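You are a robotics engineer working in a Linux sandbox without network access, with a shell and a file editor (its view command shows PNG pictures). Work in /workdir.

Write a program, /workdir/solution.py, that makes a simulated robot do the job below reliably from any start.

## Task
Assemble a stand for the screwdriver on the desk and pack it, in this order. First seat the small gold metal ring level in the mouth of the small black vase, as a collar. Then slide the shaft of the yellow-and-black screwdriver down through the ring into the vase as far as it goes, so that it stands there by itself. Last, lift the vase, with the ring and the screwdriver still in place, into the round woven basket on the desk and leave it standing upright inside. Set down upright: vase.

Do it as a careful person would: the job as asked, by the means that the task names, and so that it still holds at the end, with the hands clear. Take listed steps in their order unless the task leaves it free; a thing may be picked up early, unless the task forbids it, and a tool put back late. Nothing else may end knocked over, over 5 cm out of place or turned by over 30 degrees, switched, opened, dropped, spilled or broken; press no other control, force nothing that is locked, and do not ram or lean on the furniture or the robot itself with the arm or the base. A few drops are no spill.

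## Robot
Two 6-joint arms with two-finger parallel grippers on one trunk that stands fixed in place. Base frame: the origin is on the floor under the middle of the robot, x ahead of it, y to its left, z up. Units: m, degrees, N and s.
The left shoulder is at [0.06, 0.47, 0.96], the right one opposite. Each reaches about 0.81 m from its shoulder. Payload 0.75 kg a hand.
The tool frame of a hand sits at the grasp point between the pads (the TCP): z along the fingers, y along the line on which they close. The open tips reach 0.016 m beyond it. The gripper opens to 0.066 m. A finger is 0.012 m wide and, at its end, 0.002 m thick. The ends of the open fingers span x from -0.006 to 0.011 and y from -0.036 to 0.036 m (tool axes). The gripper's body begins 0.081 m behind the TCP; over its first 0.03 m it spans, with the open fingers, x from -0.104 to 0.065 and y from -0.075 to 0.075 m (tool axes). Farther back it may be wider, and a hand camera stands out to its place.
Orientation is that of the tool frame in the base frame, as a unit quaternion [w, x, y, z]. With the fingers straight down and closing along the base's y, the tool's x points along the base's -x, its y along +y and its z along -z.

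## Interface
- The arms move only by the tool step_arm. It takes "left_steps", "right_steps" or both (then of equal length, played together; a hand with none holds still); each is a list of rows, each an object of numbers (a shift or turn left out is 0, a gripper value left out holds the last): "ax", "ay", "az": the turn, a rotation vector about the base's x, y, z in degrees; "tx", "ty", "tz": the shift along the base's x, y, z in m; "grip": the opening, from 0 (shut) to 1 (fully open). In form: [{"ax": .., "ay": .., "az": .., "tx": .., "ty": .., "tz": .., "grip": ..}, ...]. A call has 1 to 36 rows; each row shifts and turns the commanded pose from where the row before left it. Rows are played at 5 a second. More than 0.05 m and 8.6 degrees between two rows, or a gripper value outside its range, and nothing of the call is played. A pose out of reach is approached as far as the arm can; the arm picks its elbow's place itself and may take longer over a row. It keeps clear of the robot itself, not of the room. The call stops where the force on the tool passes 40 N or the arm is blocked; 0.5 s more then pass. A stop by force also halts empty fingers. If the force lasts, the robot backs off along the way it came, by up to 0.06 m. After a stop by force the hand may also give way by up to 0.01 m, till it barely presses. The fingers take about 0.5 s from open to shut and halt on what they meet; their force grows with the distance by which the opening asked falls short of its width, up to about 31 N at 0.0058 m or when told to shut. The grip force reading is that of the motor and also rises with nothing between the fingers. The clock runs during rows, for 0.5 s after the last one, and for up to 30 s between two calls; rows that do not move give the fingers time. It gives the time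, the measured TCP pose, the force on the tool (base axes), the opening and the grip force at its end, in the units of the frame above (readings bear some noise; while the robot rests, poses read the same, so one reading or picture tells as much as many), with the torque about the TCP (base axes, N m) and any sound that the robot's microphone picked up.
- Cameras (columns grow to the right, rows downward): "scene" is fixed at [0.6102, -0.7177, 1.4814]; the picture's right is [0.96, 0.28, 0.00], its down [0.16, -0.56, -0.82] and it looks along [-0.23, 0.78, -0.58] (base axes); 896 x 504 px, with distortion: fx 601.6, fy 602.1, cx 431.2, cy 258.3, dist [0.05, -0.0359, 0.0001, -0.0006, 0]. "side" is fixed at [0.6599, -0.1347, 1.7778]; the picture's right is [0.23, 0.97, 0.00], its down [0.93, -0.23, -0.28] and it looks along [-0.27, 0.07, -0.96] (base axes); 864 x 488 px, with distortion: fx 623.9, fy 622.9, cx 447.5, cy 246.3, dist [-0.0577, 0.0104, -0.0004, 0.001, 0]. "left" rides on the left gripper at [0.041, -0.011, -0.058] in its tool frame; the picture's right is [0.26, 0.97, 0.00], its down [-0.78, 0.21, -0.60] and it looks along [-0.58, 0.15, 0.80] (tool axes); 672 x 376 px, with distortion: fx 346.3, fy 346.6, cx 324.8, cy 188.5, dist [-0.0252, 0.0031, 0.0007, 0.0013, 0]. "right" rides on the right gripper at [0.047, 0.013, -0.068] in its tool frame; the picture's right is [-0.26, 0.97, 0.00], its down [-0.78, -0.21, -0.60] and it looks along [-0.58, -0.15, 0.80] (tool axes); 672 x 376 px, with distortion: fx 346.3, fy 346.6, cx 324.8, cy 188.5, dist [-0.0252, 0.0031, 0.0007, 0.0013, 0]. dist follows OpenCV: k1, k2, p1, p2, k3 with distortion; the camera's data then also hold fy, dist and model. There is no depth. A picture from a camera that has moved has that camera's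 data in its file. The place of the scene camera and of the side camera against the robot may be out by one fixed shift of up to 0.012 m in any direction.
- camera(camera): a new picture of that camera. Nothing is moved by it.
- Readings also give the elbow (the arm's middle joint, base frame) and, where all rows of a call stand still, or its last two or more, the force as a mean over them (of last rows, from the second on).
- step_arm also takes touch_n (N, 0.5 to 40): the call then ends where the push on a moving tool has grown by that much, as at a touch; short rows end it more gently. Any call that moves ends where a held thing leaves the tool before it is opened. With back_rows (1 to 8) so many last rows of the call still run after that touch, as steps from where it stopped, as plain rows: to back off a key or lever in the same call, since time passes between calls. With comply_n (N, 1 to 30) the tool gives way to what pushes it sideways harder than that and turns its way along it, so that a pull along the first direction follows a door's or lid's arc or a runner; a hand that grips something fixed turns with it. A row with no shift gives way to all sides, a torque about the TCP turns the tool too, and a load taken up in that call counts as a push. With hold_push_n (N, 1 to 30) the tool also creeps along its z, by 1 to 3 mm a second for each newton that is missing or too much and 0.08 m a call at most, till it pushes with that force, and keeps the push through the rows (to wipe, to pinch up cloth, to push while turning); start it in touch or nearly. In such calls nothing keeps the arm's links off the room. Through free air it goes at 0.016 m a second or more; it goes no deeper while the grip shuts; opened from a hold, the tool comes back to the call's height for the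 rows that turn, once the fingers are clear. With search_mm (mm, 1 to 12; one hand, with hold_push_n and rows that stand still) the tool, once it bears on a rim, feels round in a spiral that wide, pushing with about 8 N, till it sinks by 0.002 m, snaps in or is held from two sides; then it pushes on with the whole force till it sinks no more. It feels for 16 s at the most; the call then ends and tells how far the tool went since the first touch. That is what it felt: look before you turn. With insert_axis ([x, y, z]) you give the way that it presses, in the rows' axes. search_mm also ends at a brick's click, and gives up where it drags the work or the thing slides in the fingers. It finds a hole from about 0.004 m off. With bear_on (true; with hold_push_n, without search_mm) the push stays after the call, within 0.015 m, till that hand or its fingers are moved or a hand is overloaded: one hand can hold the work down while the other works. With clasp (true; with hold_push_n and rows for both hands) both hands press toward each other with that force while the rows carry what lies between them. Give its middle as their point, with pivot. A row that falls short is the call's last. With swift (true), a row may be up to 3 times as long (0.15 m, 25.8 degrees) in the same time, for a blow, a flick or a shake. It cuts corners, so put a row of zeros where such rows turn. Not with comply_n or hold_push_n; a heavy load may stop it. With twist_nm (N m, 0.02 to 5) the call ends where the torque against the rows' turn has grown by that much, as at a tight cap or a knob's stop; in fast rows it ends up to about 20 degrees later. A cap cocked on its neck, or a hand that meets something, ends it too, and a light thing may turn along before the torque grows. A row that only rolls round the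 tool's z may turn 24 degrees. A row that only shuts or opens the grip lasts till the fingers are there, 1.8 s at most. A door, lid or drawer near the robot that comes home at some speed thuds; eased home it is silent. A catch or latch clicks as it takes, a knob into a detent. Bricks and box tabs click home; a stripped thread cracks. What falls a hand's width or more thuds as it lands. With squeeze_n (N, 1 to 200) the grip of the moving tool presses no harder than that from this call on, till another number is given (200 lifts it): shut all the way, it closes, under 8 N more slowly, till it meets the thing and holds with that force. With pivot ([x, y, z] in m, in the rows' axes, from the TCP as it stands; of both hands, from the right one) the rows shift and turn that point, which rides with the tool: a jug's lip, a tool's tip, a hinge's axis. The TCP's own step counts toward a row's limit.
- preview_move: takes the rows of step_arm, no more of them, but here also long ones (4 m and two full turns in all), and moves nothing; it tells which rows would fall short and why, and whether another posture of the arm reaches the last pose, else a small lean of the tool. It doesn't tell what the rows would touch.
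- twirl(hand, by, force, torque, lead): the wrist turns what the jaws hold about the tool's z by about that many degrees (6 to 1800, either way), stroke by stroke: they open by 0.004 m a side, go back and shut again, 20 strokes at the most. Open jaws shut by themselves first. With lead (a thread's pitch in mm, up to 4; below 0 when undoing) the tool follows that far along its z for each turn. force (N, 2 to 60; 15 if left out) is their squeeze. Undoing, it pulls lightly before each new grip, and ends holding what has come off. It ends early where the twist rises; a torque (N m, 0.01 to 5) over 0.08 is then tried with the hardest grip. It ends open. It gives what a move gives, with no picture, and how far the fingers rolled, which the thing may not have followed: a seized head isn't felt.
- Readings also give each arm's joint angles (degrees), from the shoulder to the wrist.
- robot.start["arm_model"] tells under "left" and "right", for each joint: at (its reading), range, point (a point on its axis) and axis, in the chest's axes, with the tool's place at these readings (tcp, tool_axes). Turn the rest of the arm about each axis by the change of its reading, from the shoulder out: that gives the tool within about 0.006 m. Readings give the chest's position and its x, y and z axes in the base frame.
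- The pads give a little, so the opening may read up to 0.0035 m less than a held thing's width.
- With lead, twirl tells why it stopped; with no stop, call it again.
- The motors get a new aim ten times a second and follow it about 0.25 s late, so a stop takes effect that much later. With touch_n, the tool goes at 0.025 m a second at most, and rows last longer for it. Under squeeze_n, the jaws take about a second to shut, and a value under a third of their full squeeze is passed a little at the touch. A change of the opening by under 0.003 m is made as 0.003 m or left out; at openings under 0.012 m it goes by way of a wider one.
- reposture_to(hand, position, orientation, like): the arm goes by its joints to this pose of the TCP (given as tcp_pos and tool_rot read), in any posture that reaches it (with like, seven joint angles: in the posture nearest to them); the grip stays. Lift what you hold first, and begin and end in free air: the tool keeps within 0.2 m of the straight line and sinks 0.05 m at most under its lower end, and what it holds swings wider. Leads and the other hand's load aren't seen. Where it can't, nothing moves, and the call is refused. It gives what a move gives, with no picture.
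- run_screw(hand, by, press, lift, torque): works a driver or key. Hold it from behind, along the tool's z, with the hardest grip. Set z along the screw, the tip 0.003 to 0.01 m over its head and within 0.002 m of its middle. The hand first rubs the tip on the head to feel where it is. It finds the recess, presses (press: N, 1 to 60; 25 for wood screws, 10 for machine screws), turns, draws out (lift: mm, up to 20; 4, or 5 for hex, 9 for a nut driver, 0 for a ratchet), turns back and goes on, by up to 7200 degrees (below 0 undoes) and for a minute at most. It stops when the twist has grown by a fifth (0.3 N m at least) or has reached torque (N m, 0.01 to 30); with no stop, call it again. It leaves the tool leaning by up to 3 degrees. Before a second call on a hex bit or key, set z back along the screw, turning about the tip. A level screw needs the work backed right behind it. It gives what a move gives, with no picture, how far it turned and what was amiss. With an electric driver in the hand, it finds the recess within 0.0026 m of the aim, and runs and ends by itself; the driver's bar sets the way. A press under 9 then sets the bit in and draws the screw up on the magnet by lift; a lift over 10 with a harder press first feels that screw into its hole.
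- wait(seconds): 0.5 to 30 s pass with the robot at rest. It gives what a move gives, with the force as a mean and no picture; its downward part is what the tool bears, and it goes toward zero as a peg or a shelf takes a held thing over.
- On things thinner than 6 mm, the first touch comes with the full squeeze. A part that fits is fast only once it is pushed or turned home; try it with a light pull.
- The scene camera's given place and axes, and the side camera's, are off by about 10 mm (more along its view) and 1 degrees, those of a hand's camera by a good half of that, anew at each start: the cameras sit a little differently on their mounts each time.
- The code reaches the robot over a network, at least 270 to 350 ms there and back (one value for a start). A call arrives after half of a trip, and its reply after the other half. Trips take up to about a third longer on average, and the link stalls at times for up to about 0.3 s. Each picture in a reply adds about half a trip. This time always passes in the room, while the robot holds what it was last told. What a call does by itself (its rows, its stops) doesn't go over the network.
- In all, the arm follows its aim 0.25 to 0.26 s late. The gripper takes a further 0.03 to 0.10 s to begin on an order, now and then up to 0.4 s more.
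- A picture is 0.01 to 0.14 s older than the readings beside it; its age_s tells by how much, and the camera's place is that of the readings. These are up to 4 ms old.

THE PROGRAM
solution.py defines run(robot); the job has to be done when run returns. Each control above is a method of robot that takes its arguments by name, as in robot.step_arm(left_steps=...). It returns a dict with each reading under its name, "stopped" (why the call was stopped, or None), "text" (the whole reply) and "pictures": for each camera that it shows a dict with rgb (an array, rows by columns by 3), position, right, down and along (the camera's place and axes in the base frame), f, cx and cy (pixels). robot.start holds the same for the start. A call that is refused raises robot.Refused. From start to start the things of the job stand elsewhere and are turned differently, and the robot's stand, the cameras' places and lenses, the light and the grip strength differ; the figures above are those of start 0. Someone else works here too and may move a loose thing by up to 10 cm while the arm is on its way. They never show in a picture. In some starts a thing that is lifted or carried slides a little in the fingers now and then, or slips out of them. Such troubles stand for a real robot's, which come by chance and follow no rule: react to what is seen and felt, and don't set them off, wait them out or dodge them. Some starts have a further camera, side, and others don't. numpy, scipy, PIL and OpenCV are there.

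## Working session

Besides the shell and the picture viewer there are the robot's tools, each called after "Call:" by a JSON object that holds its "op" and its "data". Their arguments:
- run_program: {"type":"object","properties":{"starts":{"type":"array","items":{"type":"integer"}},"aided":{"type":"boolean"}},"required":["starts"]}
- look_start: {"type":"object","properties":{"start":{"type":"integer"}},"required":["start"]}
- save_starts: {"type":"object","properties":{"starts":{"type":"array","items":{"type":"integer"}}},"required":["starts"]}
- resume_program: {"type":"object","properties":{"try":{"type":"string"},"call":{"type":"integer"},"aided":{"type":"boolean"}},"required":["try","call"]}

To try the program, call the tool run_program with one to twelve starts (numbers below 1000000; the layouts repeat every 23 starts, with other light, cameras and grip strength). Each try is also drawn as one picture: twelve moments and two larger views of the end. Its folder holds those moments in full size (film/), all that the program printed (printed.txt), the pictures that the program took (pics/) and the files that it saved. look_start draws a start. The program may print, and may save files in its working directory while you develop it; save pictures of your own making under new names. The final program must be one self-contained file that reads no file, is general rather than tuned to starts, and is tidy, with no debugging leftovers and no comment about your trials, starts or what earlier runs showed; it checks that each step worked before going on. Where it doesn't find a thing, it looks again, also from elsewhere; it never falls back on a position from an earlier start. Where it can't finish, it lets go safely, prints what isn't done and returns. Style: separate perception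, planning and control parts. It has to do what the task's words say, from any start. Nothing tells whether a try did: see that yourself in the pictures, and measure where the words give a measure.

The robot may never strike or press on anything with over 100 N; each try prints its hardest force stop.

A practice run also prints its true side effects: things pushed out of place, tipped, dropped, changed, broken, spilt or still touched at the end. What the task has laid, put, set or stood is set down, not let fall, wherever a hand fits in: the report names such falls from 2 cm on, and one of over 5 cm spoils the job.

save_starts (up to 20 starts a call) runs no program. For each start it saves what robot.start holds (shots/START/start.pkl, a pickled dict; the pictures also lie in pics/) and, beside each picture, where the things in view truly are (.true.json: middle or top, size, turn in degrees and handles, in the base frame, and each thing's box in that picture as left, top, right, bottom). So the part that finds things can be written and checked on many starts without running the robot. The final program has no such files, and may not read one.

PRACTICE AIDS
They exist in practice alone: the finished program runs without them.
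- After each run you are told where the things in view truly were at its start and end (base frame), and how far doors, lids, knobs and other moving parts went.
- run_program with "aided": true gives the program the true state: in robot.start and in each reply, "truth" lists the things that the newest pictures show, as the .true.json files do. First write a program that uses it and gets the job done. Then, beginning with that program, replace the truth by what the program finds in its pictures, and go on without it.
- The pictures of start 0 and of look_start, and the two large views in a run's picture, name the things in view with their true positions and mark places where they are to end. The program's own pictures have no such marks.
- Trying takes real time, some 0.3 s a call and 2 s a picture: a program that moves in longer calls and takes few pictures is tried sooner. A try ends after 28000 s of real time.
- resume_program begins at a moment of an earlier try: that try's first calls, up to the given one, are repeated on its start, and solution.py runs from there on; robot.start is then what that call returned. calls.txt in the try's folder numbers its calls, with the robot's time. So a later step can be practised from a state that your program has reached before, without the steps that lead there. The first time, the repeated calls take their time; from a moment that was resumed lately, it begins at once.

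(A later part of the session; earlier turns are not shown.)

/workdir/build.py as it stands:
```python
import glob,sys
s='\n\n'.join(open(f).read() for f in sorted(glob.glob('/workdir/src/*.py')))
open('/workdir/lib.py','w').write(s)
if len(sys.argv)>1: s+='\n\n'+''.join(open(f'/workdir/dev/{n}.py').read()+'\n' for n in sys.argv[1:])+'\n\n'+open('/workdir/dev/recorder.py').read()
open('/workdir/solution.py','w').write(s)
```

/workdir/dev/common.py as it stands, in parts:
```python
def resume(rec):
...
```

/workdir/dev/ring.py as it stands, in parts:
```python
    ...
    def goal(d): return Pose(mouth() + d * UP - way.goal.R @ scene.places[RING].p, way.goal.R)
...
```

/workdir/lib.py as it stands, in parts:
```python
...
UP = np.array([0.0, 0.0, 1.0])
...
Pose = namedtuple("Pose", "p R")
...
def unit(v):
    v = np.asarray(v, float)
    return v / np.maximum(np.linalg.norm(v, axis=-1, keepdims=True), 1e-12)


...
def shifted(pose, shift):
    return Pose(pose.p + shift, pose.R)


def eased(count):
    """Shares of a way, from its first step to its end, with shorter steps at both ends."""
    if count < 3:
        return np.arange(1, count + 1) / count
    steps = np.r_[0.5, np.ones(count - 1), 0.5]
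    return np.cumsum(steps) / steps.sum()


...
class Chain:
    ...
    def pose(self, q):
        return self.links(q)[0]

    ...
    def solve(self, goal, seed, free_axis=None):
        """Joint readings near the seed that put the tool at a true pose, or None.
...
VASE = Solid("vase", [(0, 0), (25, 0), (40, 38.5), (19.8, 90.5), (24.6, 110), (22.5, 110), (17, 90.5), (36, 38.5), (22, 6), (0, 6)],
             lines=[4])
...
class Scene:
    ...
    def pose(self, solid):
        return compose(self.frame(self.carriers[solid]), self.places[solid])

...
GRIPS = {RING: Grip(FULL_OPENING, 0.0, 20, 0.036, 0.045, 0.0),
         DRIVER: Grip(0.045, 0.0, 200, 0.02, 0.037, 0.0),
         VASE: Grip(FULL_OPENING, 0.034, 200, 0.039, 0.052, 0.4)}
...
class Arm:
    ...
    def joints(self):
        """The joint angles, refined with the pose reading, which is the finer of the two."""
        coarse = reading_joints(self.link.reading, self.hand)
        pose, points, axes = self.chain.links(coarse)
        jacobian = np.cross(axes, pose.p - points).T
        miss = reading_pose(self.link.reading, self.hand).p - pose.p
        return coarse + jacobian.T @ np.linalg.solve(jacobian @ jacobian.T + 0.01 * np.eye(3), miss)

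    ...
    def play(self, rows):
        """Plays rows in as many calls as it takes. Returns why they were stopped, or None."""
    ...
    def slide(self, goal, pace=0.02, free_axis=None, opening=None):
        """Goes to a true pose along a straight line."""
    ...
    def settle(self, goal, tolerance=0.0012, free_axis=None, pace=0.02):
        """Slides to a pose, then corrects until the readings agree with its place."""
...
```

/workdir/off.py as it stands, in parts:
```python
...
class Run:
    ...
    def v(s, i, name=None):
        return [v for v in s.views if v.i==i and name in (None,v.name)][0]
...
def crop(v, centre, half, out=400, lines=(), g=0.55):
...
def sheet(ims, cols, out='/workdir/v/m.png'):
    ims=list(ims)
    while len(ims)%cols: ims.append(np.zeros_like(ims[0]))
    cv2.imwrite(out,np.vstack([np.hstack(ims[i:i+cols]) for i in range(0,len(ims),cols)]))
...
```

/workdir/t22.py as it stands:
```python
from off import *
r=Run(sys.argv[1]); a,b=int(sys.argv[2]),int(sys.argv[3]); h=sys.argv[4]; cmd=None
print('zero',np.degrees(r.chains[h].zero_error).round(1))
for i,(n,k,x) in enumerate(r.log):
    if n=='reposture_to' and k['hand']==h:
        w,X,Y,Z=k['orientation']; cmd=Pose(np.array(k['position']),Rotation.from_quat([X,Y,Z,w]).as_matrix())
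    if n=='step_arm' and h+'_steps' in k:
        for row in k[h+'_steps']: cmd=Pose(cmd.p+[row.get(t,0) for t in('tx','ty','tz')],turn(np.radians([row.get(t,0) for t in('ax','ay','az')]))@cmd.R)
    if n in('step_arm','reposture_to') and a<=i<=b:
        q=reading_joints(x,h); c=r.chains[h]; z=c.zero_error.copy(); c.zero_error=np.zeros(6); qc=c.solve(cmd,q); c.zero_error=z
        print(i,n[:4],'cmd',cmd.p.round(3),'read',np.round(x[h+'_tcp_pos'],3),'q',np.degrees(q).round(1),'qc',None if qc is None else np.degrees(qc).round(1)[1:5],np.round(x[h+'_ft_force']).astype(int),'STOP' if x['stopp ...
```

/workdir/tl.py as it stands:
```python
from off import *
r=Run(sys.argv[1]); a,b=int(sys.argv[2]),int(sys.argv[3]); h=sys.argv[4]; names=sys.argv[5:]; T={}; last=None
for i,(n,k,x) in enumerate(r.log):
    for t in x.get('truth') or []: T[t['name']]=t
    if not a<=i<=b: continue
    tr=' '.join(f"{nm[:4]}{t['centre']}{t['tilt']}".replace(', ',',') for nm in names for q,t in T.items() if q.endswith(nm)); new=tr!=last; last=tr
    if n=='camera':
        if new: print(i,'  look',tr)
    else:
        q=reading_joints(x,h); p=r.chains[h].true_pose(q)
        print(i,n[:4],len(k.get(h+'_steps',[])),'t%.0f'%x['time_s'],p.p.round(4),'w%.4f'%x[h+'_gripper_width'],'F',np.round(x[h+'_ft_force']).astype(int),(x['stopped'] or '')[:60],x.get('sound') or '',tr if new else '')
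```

```bash
cd /workdir && cat > dev/stuck.py <<'EOF'
def main(rec):
    job = resume(rec); arm = job.arms["right"]; arm.grip = GRIPS[VASE]; ch = arm.chain
    home = arm.pose; inward = unit((arm.chain.shoulder - home.p) * [1, 1, 0]); south = np.array([0, -1., 0])
    def once(goal, haste):
        q, start, path = arm.joints, arm.pose, []
        for s in eased(6):
            q = ch.solve(Pose(start.p + s * (goal.p - start.p), start.R), q, UP); path.append(q)
        rows = arm.rows(path, haste); st = arm.play(rows)
        return "%s n%d q2 %.1f miss %s F%s" % ("STOP" if st else "ok", len(rows), np.degrees(arm.joints[1]), np.round(1000 * (arm.pose.p - goal.p)).astype(int), np.round(job.link.reading["right_ft_force"]).astype(int))
    for size in (36, 4):
      for name, way, haste in (("drag", .04 * inward + .003 * UP, 1), ("slant", .04 * inward + .018 * UP, 1), ("south", .045 * south + .018 * UP, 1),
                             ("drag", .04 * inward + .003 * UP, .5), ("slant", .04 * inward + .018 * UP, .5), ("south", .045 * south + .018 * UP, .5)):
        globals()["CAREFUL_ROWS"] = size
        print(size, name, haste, once(shifted(home, way), haste))
        globals()["CAREFUL_ROWS"] = 36
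        arm.settle(shifted(home, .004 * UP), .004, UP); arm.slide(shifted(home, -.001 * UP), .003, UP)
EOF
python3 build.py state common stuck
```

```text
(no output)
```

Call:
{"op": "resume_program", "data": {"try": "032_start60", "call": 176}}

```text
start 60: the program ran to its end; ended at 467 s after 83 calls; force stops 0; side effects: clay vase is still touched; picture: runs/035_start60/film.png
truly, at the start (base frame, m): throwing ring middle [0.4, 0.06, 0.805], turned 0.0 degrees; clay vase middle [0.37, 0.18, 0.855], turned 0.0 degrees; cross screwdriver middle [0.53, -0.02, 0.815], turned 0.0 degrees; coiled basket middle [0.469, -0.144, 0.835], turned -175.0 degrees; display turntable switch middle [0.486, 0.16, 0.846], turned to -0.0 degrees (shut 0.0, open 36.0); clay hen middle [0.38, 0.34, 0.848], turned -90.0 degrees; voice fader middle [0.402, -0.27, 0.85], slid to 0.0 (shut 0.0, open 0.064); keys fader middle [0.402, -0.326, 0.85], slid to 0.0 (shut 0.0, open 0.064); voice bass knob middle [0.51, -0.27, 0.85], turned to 130.0 degrees (shut 0.0, open 260.0); display turntable plate middle [0.61, 0.23, 0.841], turned to 0.0 degrees (shut 0.0, open 360.0); display turntable middle [0.59, 0.23, 0.817], turned -90.0 degrees; tape fader middle [0.402, -0.382, 0.85], slid to 0.0 (shut 0.0, open 0.064); voice treble knob middle [0.562, -0.27, 0.85], turned to 130.0 degrees (shut 0.0, open 260.0)
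truly, at the end (base frame, m): throwing ring middle [0.373, 0.179, 0.91], turned 33.0 degrees; clay vase middle [0.37, 0.174, 0.858], turned -3.0 degrees; cross screwdriver middle [0.37, 0.178, 0.911], turned -123.0 degrees; coiled basket middle [0.469, -0.144, 0.835], turned -175.0 degrees; display turntable switch middle [0.486, 0.16, 0.846], turned to -0.0 degrees (shut 0.0, open 36.0); clay hen middle [0.38, 0.34, 0.848], turned -90.0 degrees; display turntable middle [0.59, 0.23, 0.817], turned -90.0 degrees; display turntable plate middle [0.61, 0.23, 0.841], turned to 0.0 degrees (shut 0.0, open 360.0)
truly, parts that move: display turntable switch turns from 0 (shut) to 36 (open) degrees: -0 at the start, -0 to -0 on the way, -0 at the end; voice fader slides from 0 (shut) to 64 (open) mm: 0 at the start, 0 to 0 on the way, 0 at the end; keys fader slides from 0 (shut) to 64 (open) mm: 0 at the start, 0 to 0 on the way, 0 at the end; voice bass knob turns from 0 (shut) to 260 (open) degrees: 130 at the start, 130 to 130 on the way, 130 at the end; display turntable plate turns from 0 (shut) to 360 (open) degrees: 0 at the start, 0 to 0 on the way, 0 at the end; tape fader slides from 0 (shut) to 64 (open) mm: 0 at the start, 0 to 0 on the way, 0 at the end; voice treble knob turns from 0 (shut) to 260 (open) degrees: 130 at the start, 130 to 130 on the way, 130 at the end
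36 drag 1 ok n16 q2 43.1 miss [-1  0 -2] F[ 9 24 -9]
36 slant 1 ok n23 q2 41.5 miss [ 2 -2 -2] F[  9  25 -10]
36 south 1 ok n22 q2 41.3 miss [-4  1  0] F[ 12  24 -10]
36 drag 0.5 ok n36 q2 42.8 miss [-4  0  0] F[ 12  23 -11]
36 slant 0.5 ok n40 q2 41.2 miss [-3  0  0] F[  8  25 -10]
36 south 0.5 ok n39 q2 41.1 miss [-3 -1  0] F[ 11  24 -10]
4 drag 1 ok n20 q2 42.7 miss [-6  1 -1] F[ 10  24 -10]
4 slant 1 ok n22 q2 41.5 miss [-2 -1 -3] F[ 16  21 -11]
4 south 1 ok n23 q2 41.5 miss [-2  0 -1] F[ 15  18 -12]
4 drag 0.5 ok n36 q2 42.9 miss [ 2 -1  1] F[ 16  18 -15]
4 slant 0.5 ok n39 q2 41.6 miss [-1  0  0] F[ 16  18 -14]
4 south 0.5 ok n41 q2 41.4 miss [-1 -1 -1] F[ 16  17 -13]
```

```bash
cd /workdir
python3 tl.py 032_start61 118 240 right scre | cut -c1-165 | head -75
```

```text
118   look 
119 step 0 t198 [ 0.2101 -0.252   1.1261] w0.0660 F [0 0 0]   
120 step 14 t201 [ 0.4562 -0.0694  0.9412] w0.0450 F [-14 -18  -2]   
125 step 5 t205 [ 0.4751 -0.0699  0.8873] w0.0450 F [-2 -1  6]   
130 step 5 t209 [ 0.4579 -0.0697  0.9432] w0.0450 F [ 0 -1 -8]   
131 step 13 t213 [ 0.2128 -0.2481  1.1248] w0.0660 F [ 8 10  7]   
136 step 17 t220 [ 0.4948 -0.025   0.9434] w0.0450 F [-20 -21  -5]   
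141 step 5 t224 [ 0.5112 -0.0111  0.8889] w0.0450 F [-21 -21  -1]   
146 step 3 t228 [0.5212 0.0008 0.8539] w0.0450 F [-13 -12   2]   
151 step 3 t232 [0.5318 0.0075 0.8254] w0.0450 F [-24 -26   2]   
152 step 2 t234 [0.5324 0.0078 0.8256] w0.0330 F [-18 -17   2]   
153 step 10 t235 [0.5277 0.0026 0.8336] w0.0330 F [-23 -23   1] stopped in row 4 (right hand): the force on the tool passed   
154 repo 0 t236 [0.5282 0.0022 0.8336] w0.0330 F [ 0  0 -2]   
155 step 36 t240 [0.5237 0.0019 0.8262] w0.0330 F [6 5 0] stopped in row 18 (right hand): the force on the tool passed  
156 repo 0 t241 [0.5239 0.0021 0.8264] w0.0330 F [-1 -1 -3]   
157 step 36 t248 [0.5261 0.0005 0.828 ] w0.0330 F [2 5 1] stopped in row 32 (right hand): the force on the tool passed  
158 repo 0 t250 [0.5262 0.0006 0.827 ] w0.0330 F [-8 -8 -2]   
159 step 27 t251 [0.5191 0.0096 0.8424] w0.0330 F [-25 -25  -2] stopped in row 3 (right hand): the force on the tool passed   
160 repo 0 t252 [0.5193 0.0085 0.841 ] w0.0330 F [-10 -12  -4]   
161 step 36 t254 [0.5173 0.016  0.8432] w0.0330 F [-7 -8 -3] stopped in row 7 (right hand): the force on the tool passed   
162 repo 0 t255 [0.5172 0.0164 0.8429] w0.0330 F [10 11  0]   
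163 step 36 t263 [0.5105 0.0273 0.8683] w0.0330 F [20 21 -4]   
164 step 36 t266 [0.5064 0.0344 0.887 ] w0.0000 F [0 0 0] stopped in row 9 (right hand): the held thing left the tool;  
165 repo 0 t267 [0.5064 0.0344 0.887 ] w0.0000 F [ 5  5 -1]   
166 step 2 t270 [0.5064 0.0344 0.887 ] w0.0660 F [-4 -3  0]   
167 step 7 t272 [ 0.4831 -0.0004  0.9673] w0.0660 F [20 22  1]   
168 step 16 t276 [ 0.2119 -0.2478  1.1258] w0.0660 F [8 9 7]   
173 step 0 t285 [ 0.2111 -0.2488  1.1243] w0.0660 F [4 5 3]   
178 step 0 t289 [ 0.2109 -0.249   1.1248] w0.0660 F [4 5 1]   
183 step 0 t293 [ 0.2108 -0.2492  1.1242] w0.0660 F [4 4 1]   
188 step 0 t297 [ 0.21   -0.2495  1.1245] w0.0660 F [-1  0 -2] stopped in row 3 (left hand): the force on the tool passed i  
189 repo 0 t298 [ 0.2104 -0.2497  1.1245] w0.0660 F [-1  0 -1]   
190 step 0 t301 [ 0.2106 -0.2495  1.1251] w0.0660 F [0 0 0]   
191 step 0 t302 [ 0.2106 -0.2495  1.1251] w0.0660 F [ 0 -1 -1] stopped in row 2 (left hand): the force on the tool passed i  
192 repo 0 t303 [ 0.2106 -0.2495  1.1251] w0.0660 F [ 0  1 -1]   
193 step 0 t306 [ 0.2106 -0.2495  1.1251] w0.0660 F [0 0 0]   
194 step 0 t307 [ 0.2106 -0.2495  1.1251] w0.0660 F [ 0  0 -1] stopped in row 2 (left hand): the force on the tool passed i  
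195 repo 0 t308 [ 0.2106 -0.2495  1.1251] w0.0660 F [0 0 0]   
196 step 0 t312 [ 0.2106 -0.2495  1.1251] w0.0660 F [ 0  0 -1]   
197 step 0 t313 [ 0.2106 -0.2495  1.1251] w0.0660 F [ 0  1 -1] stopped in row 2 (left hand): the force on the tool passed i  
198 repo 0 t314 [ 0.2106 -0.2495  1.1251] w0.0660 F [0 0 0]   
199 step 0 t317 [ 0.2106 -0.2495  1.1251] w0.0660 F [0 1 0]   
200 step 0 t318 [ 0.2106 -0.2495  1.1251] w0.0660 F [0 1 0] stopped in row 2 (left hand): the force on the tool passed i  
201 repo 0 t319 [ 0.2106 -0.2495  1.1251] w0.0660 F [-1  0  0]   
202 step 0 t322 [ 0.2106 -0.2495  1.1251] w0.0660 F [ 0  0 -1]   
203 step 0 t323 [ 0.2106 -0.2495  1.1251] w0.0660 F [0 0 0] stopped in row 2 (left hand): the force on the tool passed i  
204 repo 0 t324 [ 0.2106 -0.2495  1.1251] w0.0660 F [-1  0  0]   
205 step 0 t327 [ 0.2106 -0.2495  1.1251] w0.0660 F [ 0  1 -1]   
206 step 0 t328 [ 0.2106 -0.2495  1.1251] w0.0660 F [0 0 0] stopped in row 2 (left hand): the force on the tool passed i  
207 repo 0 t329 [ 0.2106 -0.2495  1.1251] w0.0660 F [0 0 1]   
208 step 0 t332 [ 0.2106 -0.2495  1.1251] w0.0660 F [0 1 0]   
209 step 0 t334 [ 0.2106 -0.2495  1.1251] w0.0660 F [ 0 -1  0]   
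210 step 0 t335 [ 0.2106 -0.2495  1.1251] w0.0660 F [ 0  0 -1]   
211 step 0 t338 [ 0.2106 -0.2495  1.1251] w0.0660 F [-1  0  0]   
212 step 0 t342 [ 0.2106 -0.2495  1.1251] w0.0660 F [ 1 -1  0]   
217 step 0 t351 [ 0.2106 -0.2495  1.1251] w0.0660 F [ 0  0 -1]   
222 step 0 t355 [ 0.2106 -0.2495  1.1251] w0.0660 F [-1  0  0]   
227 step 0 t358 [ 0.2106 -0.2495  1.1251] w0.0660 F [-1  0 -1]   
232 step 0 t362 [ 0.2106 -0.2495  1.1251] w0.0660 F [0 0 0]   
233 step 0 t363 [ 0.2106 -0.2495  1.1251] w0.0660 F [ 0  0 -1]   
234 step 0 t365 [ 0.2106 -0.2495  1.1251] w0.0660 F [0 0 0]   
235 step 0 t368 [ 0.2106 -0.2495  1.1251] w0.0660 F [0 0 0]   
240 step 0 t380 [ 0.2106 -0.2495  1.1251] w0.0660 F [-1  0  0]   
```

View /workdir/runs/032_start61/film.png

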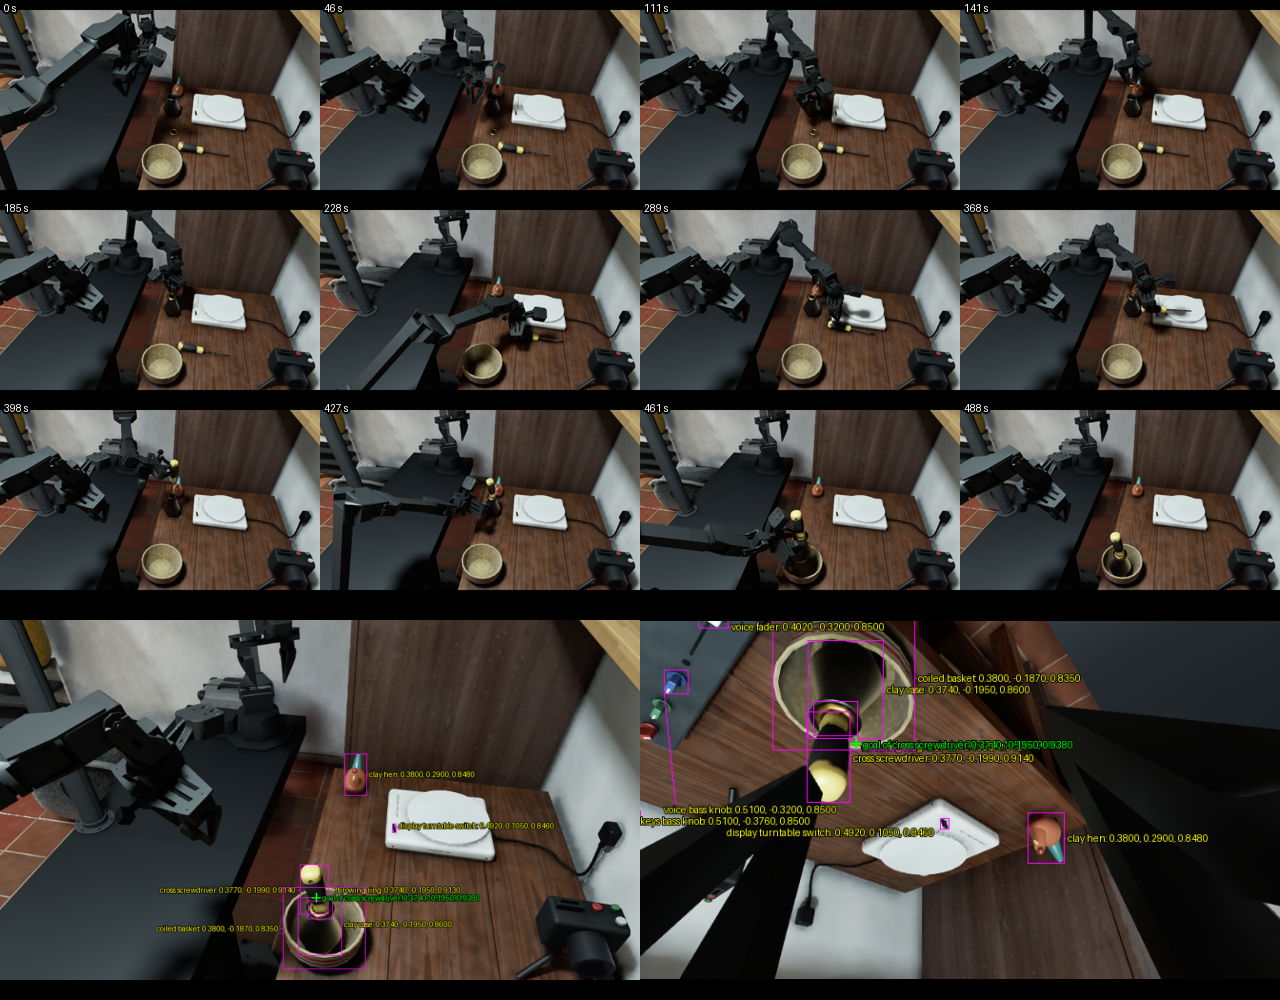

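```bash
cd /workdir && python3 tl.py 032_start61 172 239 left scre turntable | cut -c1-150 | grep -v repo; python3 t22.py 032_start61 150 164 right | cut -c1-150; python3 - <<'EOF'
from off import *
r=Run('032_start61')
for i in (130,136,168,173,212,217): print(i,[ (t['centre'],t.get('turn_deg',t.get('turn')),t.get('size')) for k,t in [v for v in r.views if v.i<=i+4][-1].T.items() if k.endswith(('screwdriver','turntable'))])
vs=[v for v in r.views if v.i in range(184,188) or v.i in range(228,232)]
sheet([crop(v,np.array([.5,.02,.82]),.12,320) for v in vs],4)
EOF
```

```text
172   look turn[0.59,0.18,0.817]0
173 step 17 t285 [0.4877 0.0603 0.9407] w0.0450 F [-21  24  -6]   
178 step 5 t289 [0.5047 0.06   0.887 ] w0.0450 F [ 4 -6  6]   
183 step 3 t293 [0.517  0.0604 0.8537] w0.0452 F [-22  20   5]   
188 step 3 t297 [0.5337 0.0512 0.8549] w0.0450 F [-7  7  2] stopped in row 3 (left hand): the force on the tool passed i  turn[0.601,0.174,0.817]0
190 step 12 t301 [0.534  0.0513 0.8553] w0.0445 F [-15  13  18]   
191 step 2 t302 [0.5333 0.0509 0.8571] w0.0450 F [-19  19  -3] stopped in row 2 (left hand): the force on the tool passed i  
193 step 11 t306 [0.5332 0.0513 0.8552] w0.0450 F [ 14 -18  26]   
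194 step 2 t307 [0.5329 0.0522 0.8553] w0.0450 F [-14  14  -1] stopped in row 2 (left hand): the force on the tool passed i  
196 step 11 t312 [0.533  0.0516 0.8555] w0.0452 F [-1 -2 26]   
197 step 2 t313 [0.5329 0.0519 0.8558] w0.0450 F [-15  15  -2] stopped in row 2 (left hand): the force on the tool passed i  turn[0.602,0.174,0.817]0
199 step 11 t317 [0.5336 0.0525 0.8556] w0.0452 F [ 10 -14  29]   
200 step 2 t318 [0.5351 0.0509 0.856 ] w0.0447 F [-7  7  0] stopped in row 2 (left hand): the force on the tool passed i  turn[0.604,0.173,0.817]0
202 step 10 t322 [0.5356 0.0515 0.8567] w0.0450 F [-6  3 23]   
203 step 2 t323 [0.5349 0.0509 0.8562] w0.0447 F [-10  10   0] stopped in row 2 (left hand): the force on the tool passed i  turn[0.605,0.172,0.817]0
205 step 11 t327 [0.5351 0.0511 0.8568] w0.0450 F [  8 -12  27]   
206 step 2 t328 [0.5352 0.0519 0.8577] w0.0450 F [-14  16  -1] stopped in row 2 (left hand): the force on the tool passed i  turn[0.606,0.172,0.817]0
208 step 11 t332 [0.5361 0.0531 0.8569] w0.0450 F [  9 -12  29]   
209 step 2 t334 [0.542  0.0616 0.8539] w0.0000 F [ 3  1 23]   turn[0.603,0.162,0.817]0
210 step 2 t335 [0.5345 0.0488 0.8572] w0.0437 F [-4  2 19]   turn[0.603,0.168,0.817]0
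211 step 7 t338 [0.4789 0.0701 0.9198] w0.0447 F [-5  7 -9]   turn[0.594,0.177,0.817]0
212 step 16 t342 [0.1831 0.2458 1.1228] w0.0658 F [  6 -10   8]   
217 step 19 t351 [0.4661 0.0301 0.9403] w0.0447 F [-21  25  -5]   
222 step 5 t355 [0.4842 0.0328 0.887 ] w0.0447 F [ 2 -6  5]   
227 step 3 t358 [0.4964 0.0352 0.8473] w0.0447 F [-7  7  2]   
232 step 3 t362 [0.5069 0.0362 0.8214] w0.0447 F [-22  24   2]   
233 step 2 t363 [0.5093 0.0365 0.8206] w0.0447 F [ 5 -7  5]   
234 step 2 t365 [0.5092 0.0365 0.8201] w0.0278 F [ 5 -7  6]   
235 step 9 t368 [0.4692 0.029  0.9447] w0.0278 F [ -3   4 -10]   
zero [-0.7 -0.1  0.2  1.8 -2.3  0.3]
151 step cmd [0.529 0.006 0.832] read [0.525 0.004 0.822] q [46.9 64.4 30.7 -5.  64.7 46.8] qc [64.1 29.7 -4.8 64.7] [-24 -26   2]  
152 step cmd [0.529 0.006 0.832] read [0.526 0.004 0.822] q [46.8 64.4 30.7 -4.7 64.5 46.8] qc [64.1 29.7 -4.8 64.7] [-18 -17   2]  
153 step cmd [ 0.487 -0.027  0.976] read [ 0.521 -0.     0.831] q [46.8 61.3 35.2 -4.8 63.6 46.9] qc [39.3 50.1 -5.1 67.3] [-23 -23   1] STOP 
154 repo cmd [0.525 0.004 0.856] read [ 0.522 -0.001  0.831] q [46.8 61.3 35.2 -5.  63.6 46.9] qc [59.4 34.8 -4.8 63.5] [ 0  0 -2]  stops so far: 1, t
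155 step cmd [ 0.515 -0.001  0.901] read [ 0.518 -0.002  0.824] q [46.9 61.3 36.4 -4.4 63.2 47.2] qc [51.7 41.2 -4.6 63.1] [6 5 0] STOP 
156 repo cmd [0.522 0.003 0.848] read [ 0.518 -0.002  0.823] q [46.9 61.3 36.4 -4.4 63.1 47.2] qc [59.4 36.  -4.4 63.1] [-1 -1 -3]  stops so far: 2, t
157 step cmd [0.524 0.002 0.873] read [ 0.52  -0.003  0.825] q [46.8 61.4 35.9 -4.9 63.5 46.7] qc [56.8 36.8 -5.  63.2] [2 5 1] STOP 
158 repo cmd [0.524 0.001 0.849] read [ 0.52  -0.003  0.824] q [46.8 61.5 35.9 -4.9 63.4 46.7] qc [59.6 35.5 -4.9 63.4] [-8 -8 -2]  stops so far: 3, t
159 step cmd [0.36  0.119 1.142] read [0.512 0.006 0.839] q [47.2 59.5 37.2 -2.7 62.7 50. ] qc [28.7 58.2 53.3 40.1] [-25 -25  -2] STOP 
160 repo cmd [0.516 0.01  0.863] read [0.513 0.005 0.838] q [47.2 59.7 37.  -3.  63.  49.9] qc [57.7 36.8 -2.7 62.6] [-10 -12  -4]  stops so far: 4, t
161 step cmd [0.478 0.058 0.972] read [0.511 0.013 0.84 ] q [47.2 59.6 37.1 -0.8 61.7 50.9] qc [46.4 42.  11.1 56.7] [-7 -8 -3] STOP 
162 repo cmd [0.515 0.017 0.864] read [0.511 0.013 0.84 ] q [47.2 59.6 37.2 -0.7 61.5 50.9] qc [57.8 36.7 -0.8 61.5] [10 11  0]  stops so far: 5, the 
163 step cmd [0.506 0.028 0.906] read [0.504 0.024 0.864] q [47.7 57.  38.1  1.5 60.9 54.6] qc [53.3 38.4  1.6 60.7] [20 21 -4]  stops so far: 5, the 
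164 step cmd [0.477 0.058 0.973] read [0.5   0.031 0.882] q [47.9 55.  39.1  3.4 59.9 56.8] qc [46.3 42.  11.1 56.9] [0 0 0] STOP 
130 [([0.591, 0.011, 0.815], None, [0.204, 0.034, 0.031]), ([0.59, 0.18, 0.817], None, [0.2, 0.24, 0.035])]
136 [([0.591, 0.011, 0.815], None, [0.204, 0.034, 0.031]), ([0.59, 0.18, 0.817], None, [0.2, 0.24, 0.035])]
168 [([0.559, 0.059, 0.811], None, [0.204, 0.034, 0.031]), ([0.59, 0.18, 0.817], None, [0.2, 0.24, 0.035])]
173 [([0.559, 0.059, 0.811], None, [0.204, 0.034, 0.031]), ([0.59, 0.18, 0.817], None, [0.2, 0.24, 0.035])]
212 [([0.561, 0.05, 0.813], None, [0.204, 0.034, 0.031]), ([0.594, 0.177, 0.817], None, [0.2, 0.24, 0.035])]
217 [([0.561, 0.05, 0.813], None, [0.204, 0.034, 0.031]), ([0.594, 0.177, 0.817], None, [0.2, 0.24, 0.035])]
```

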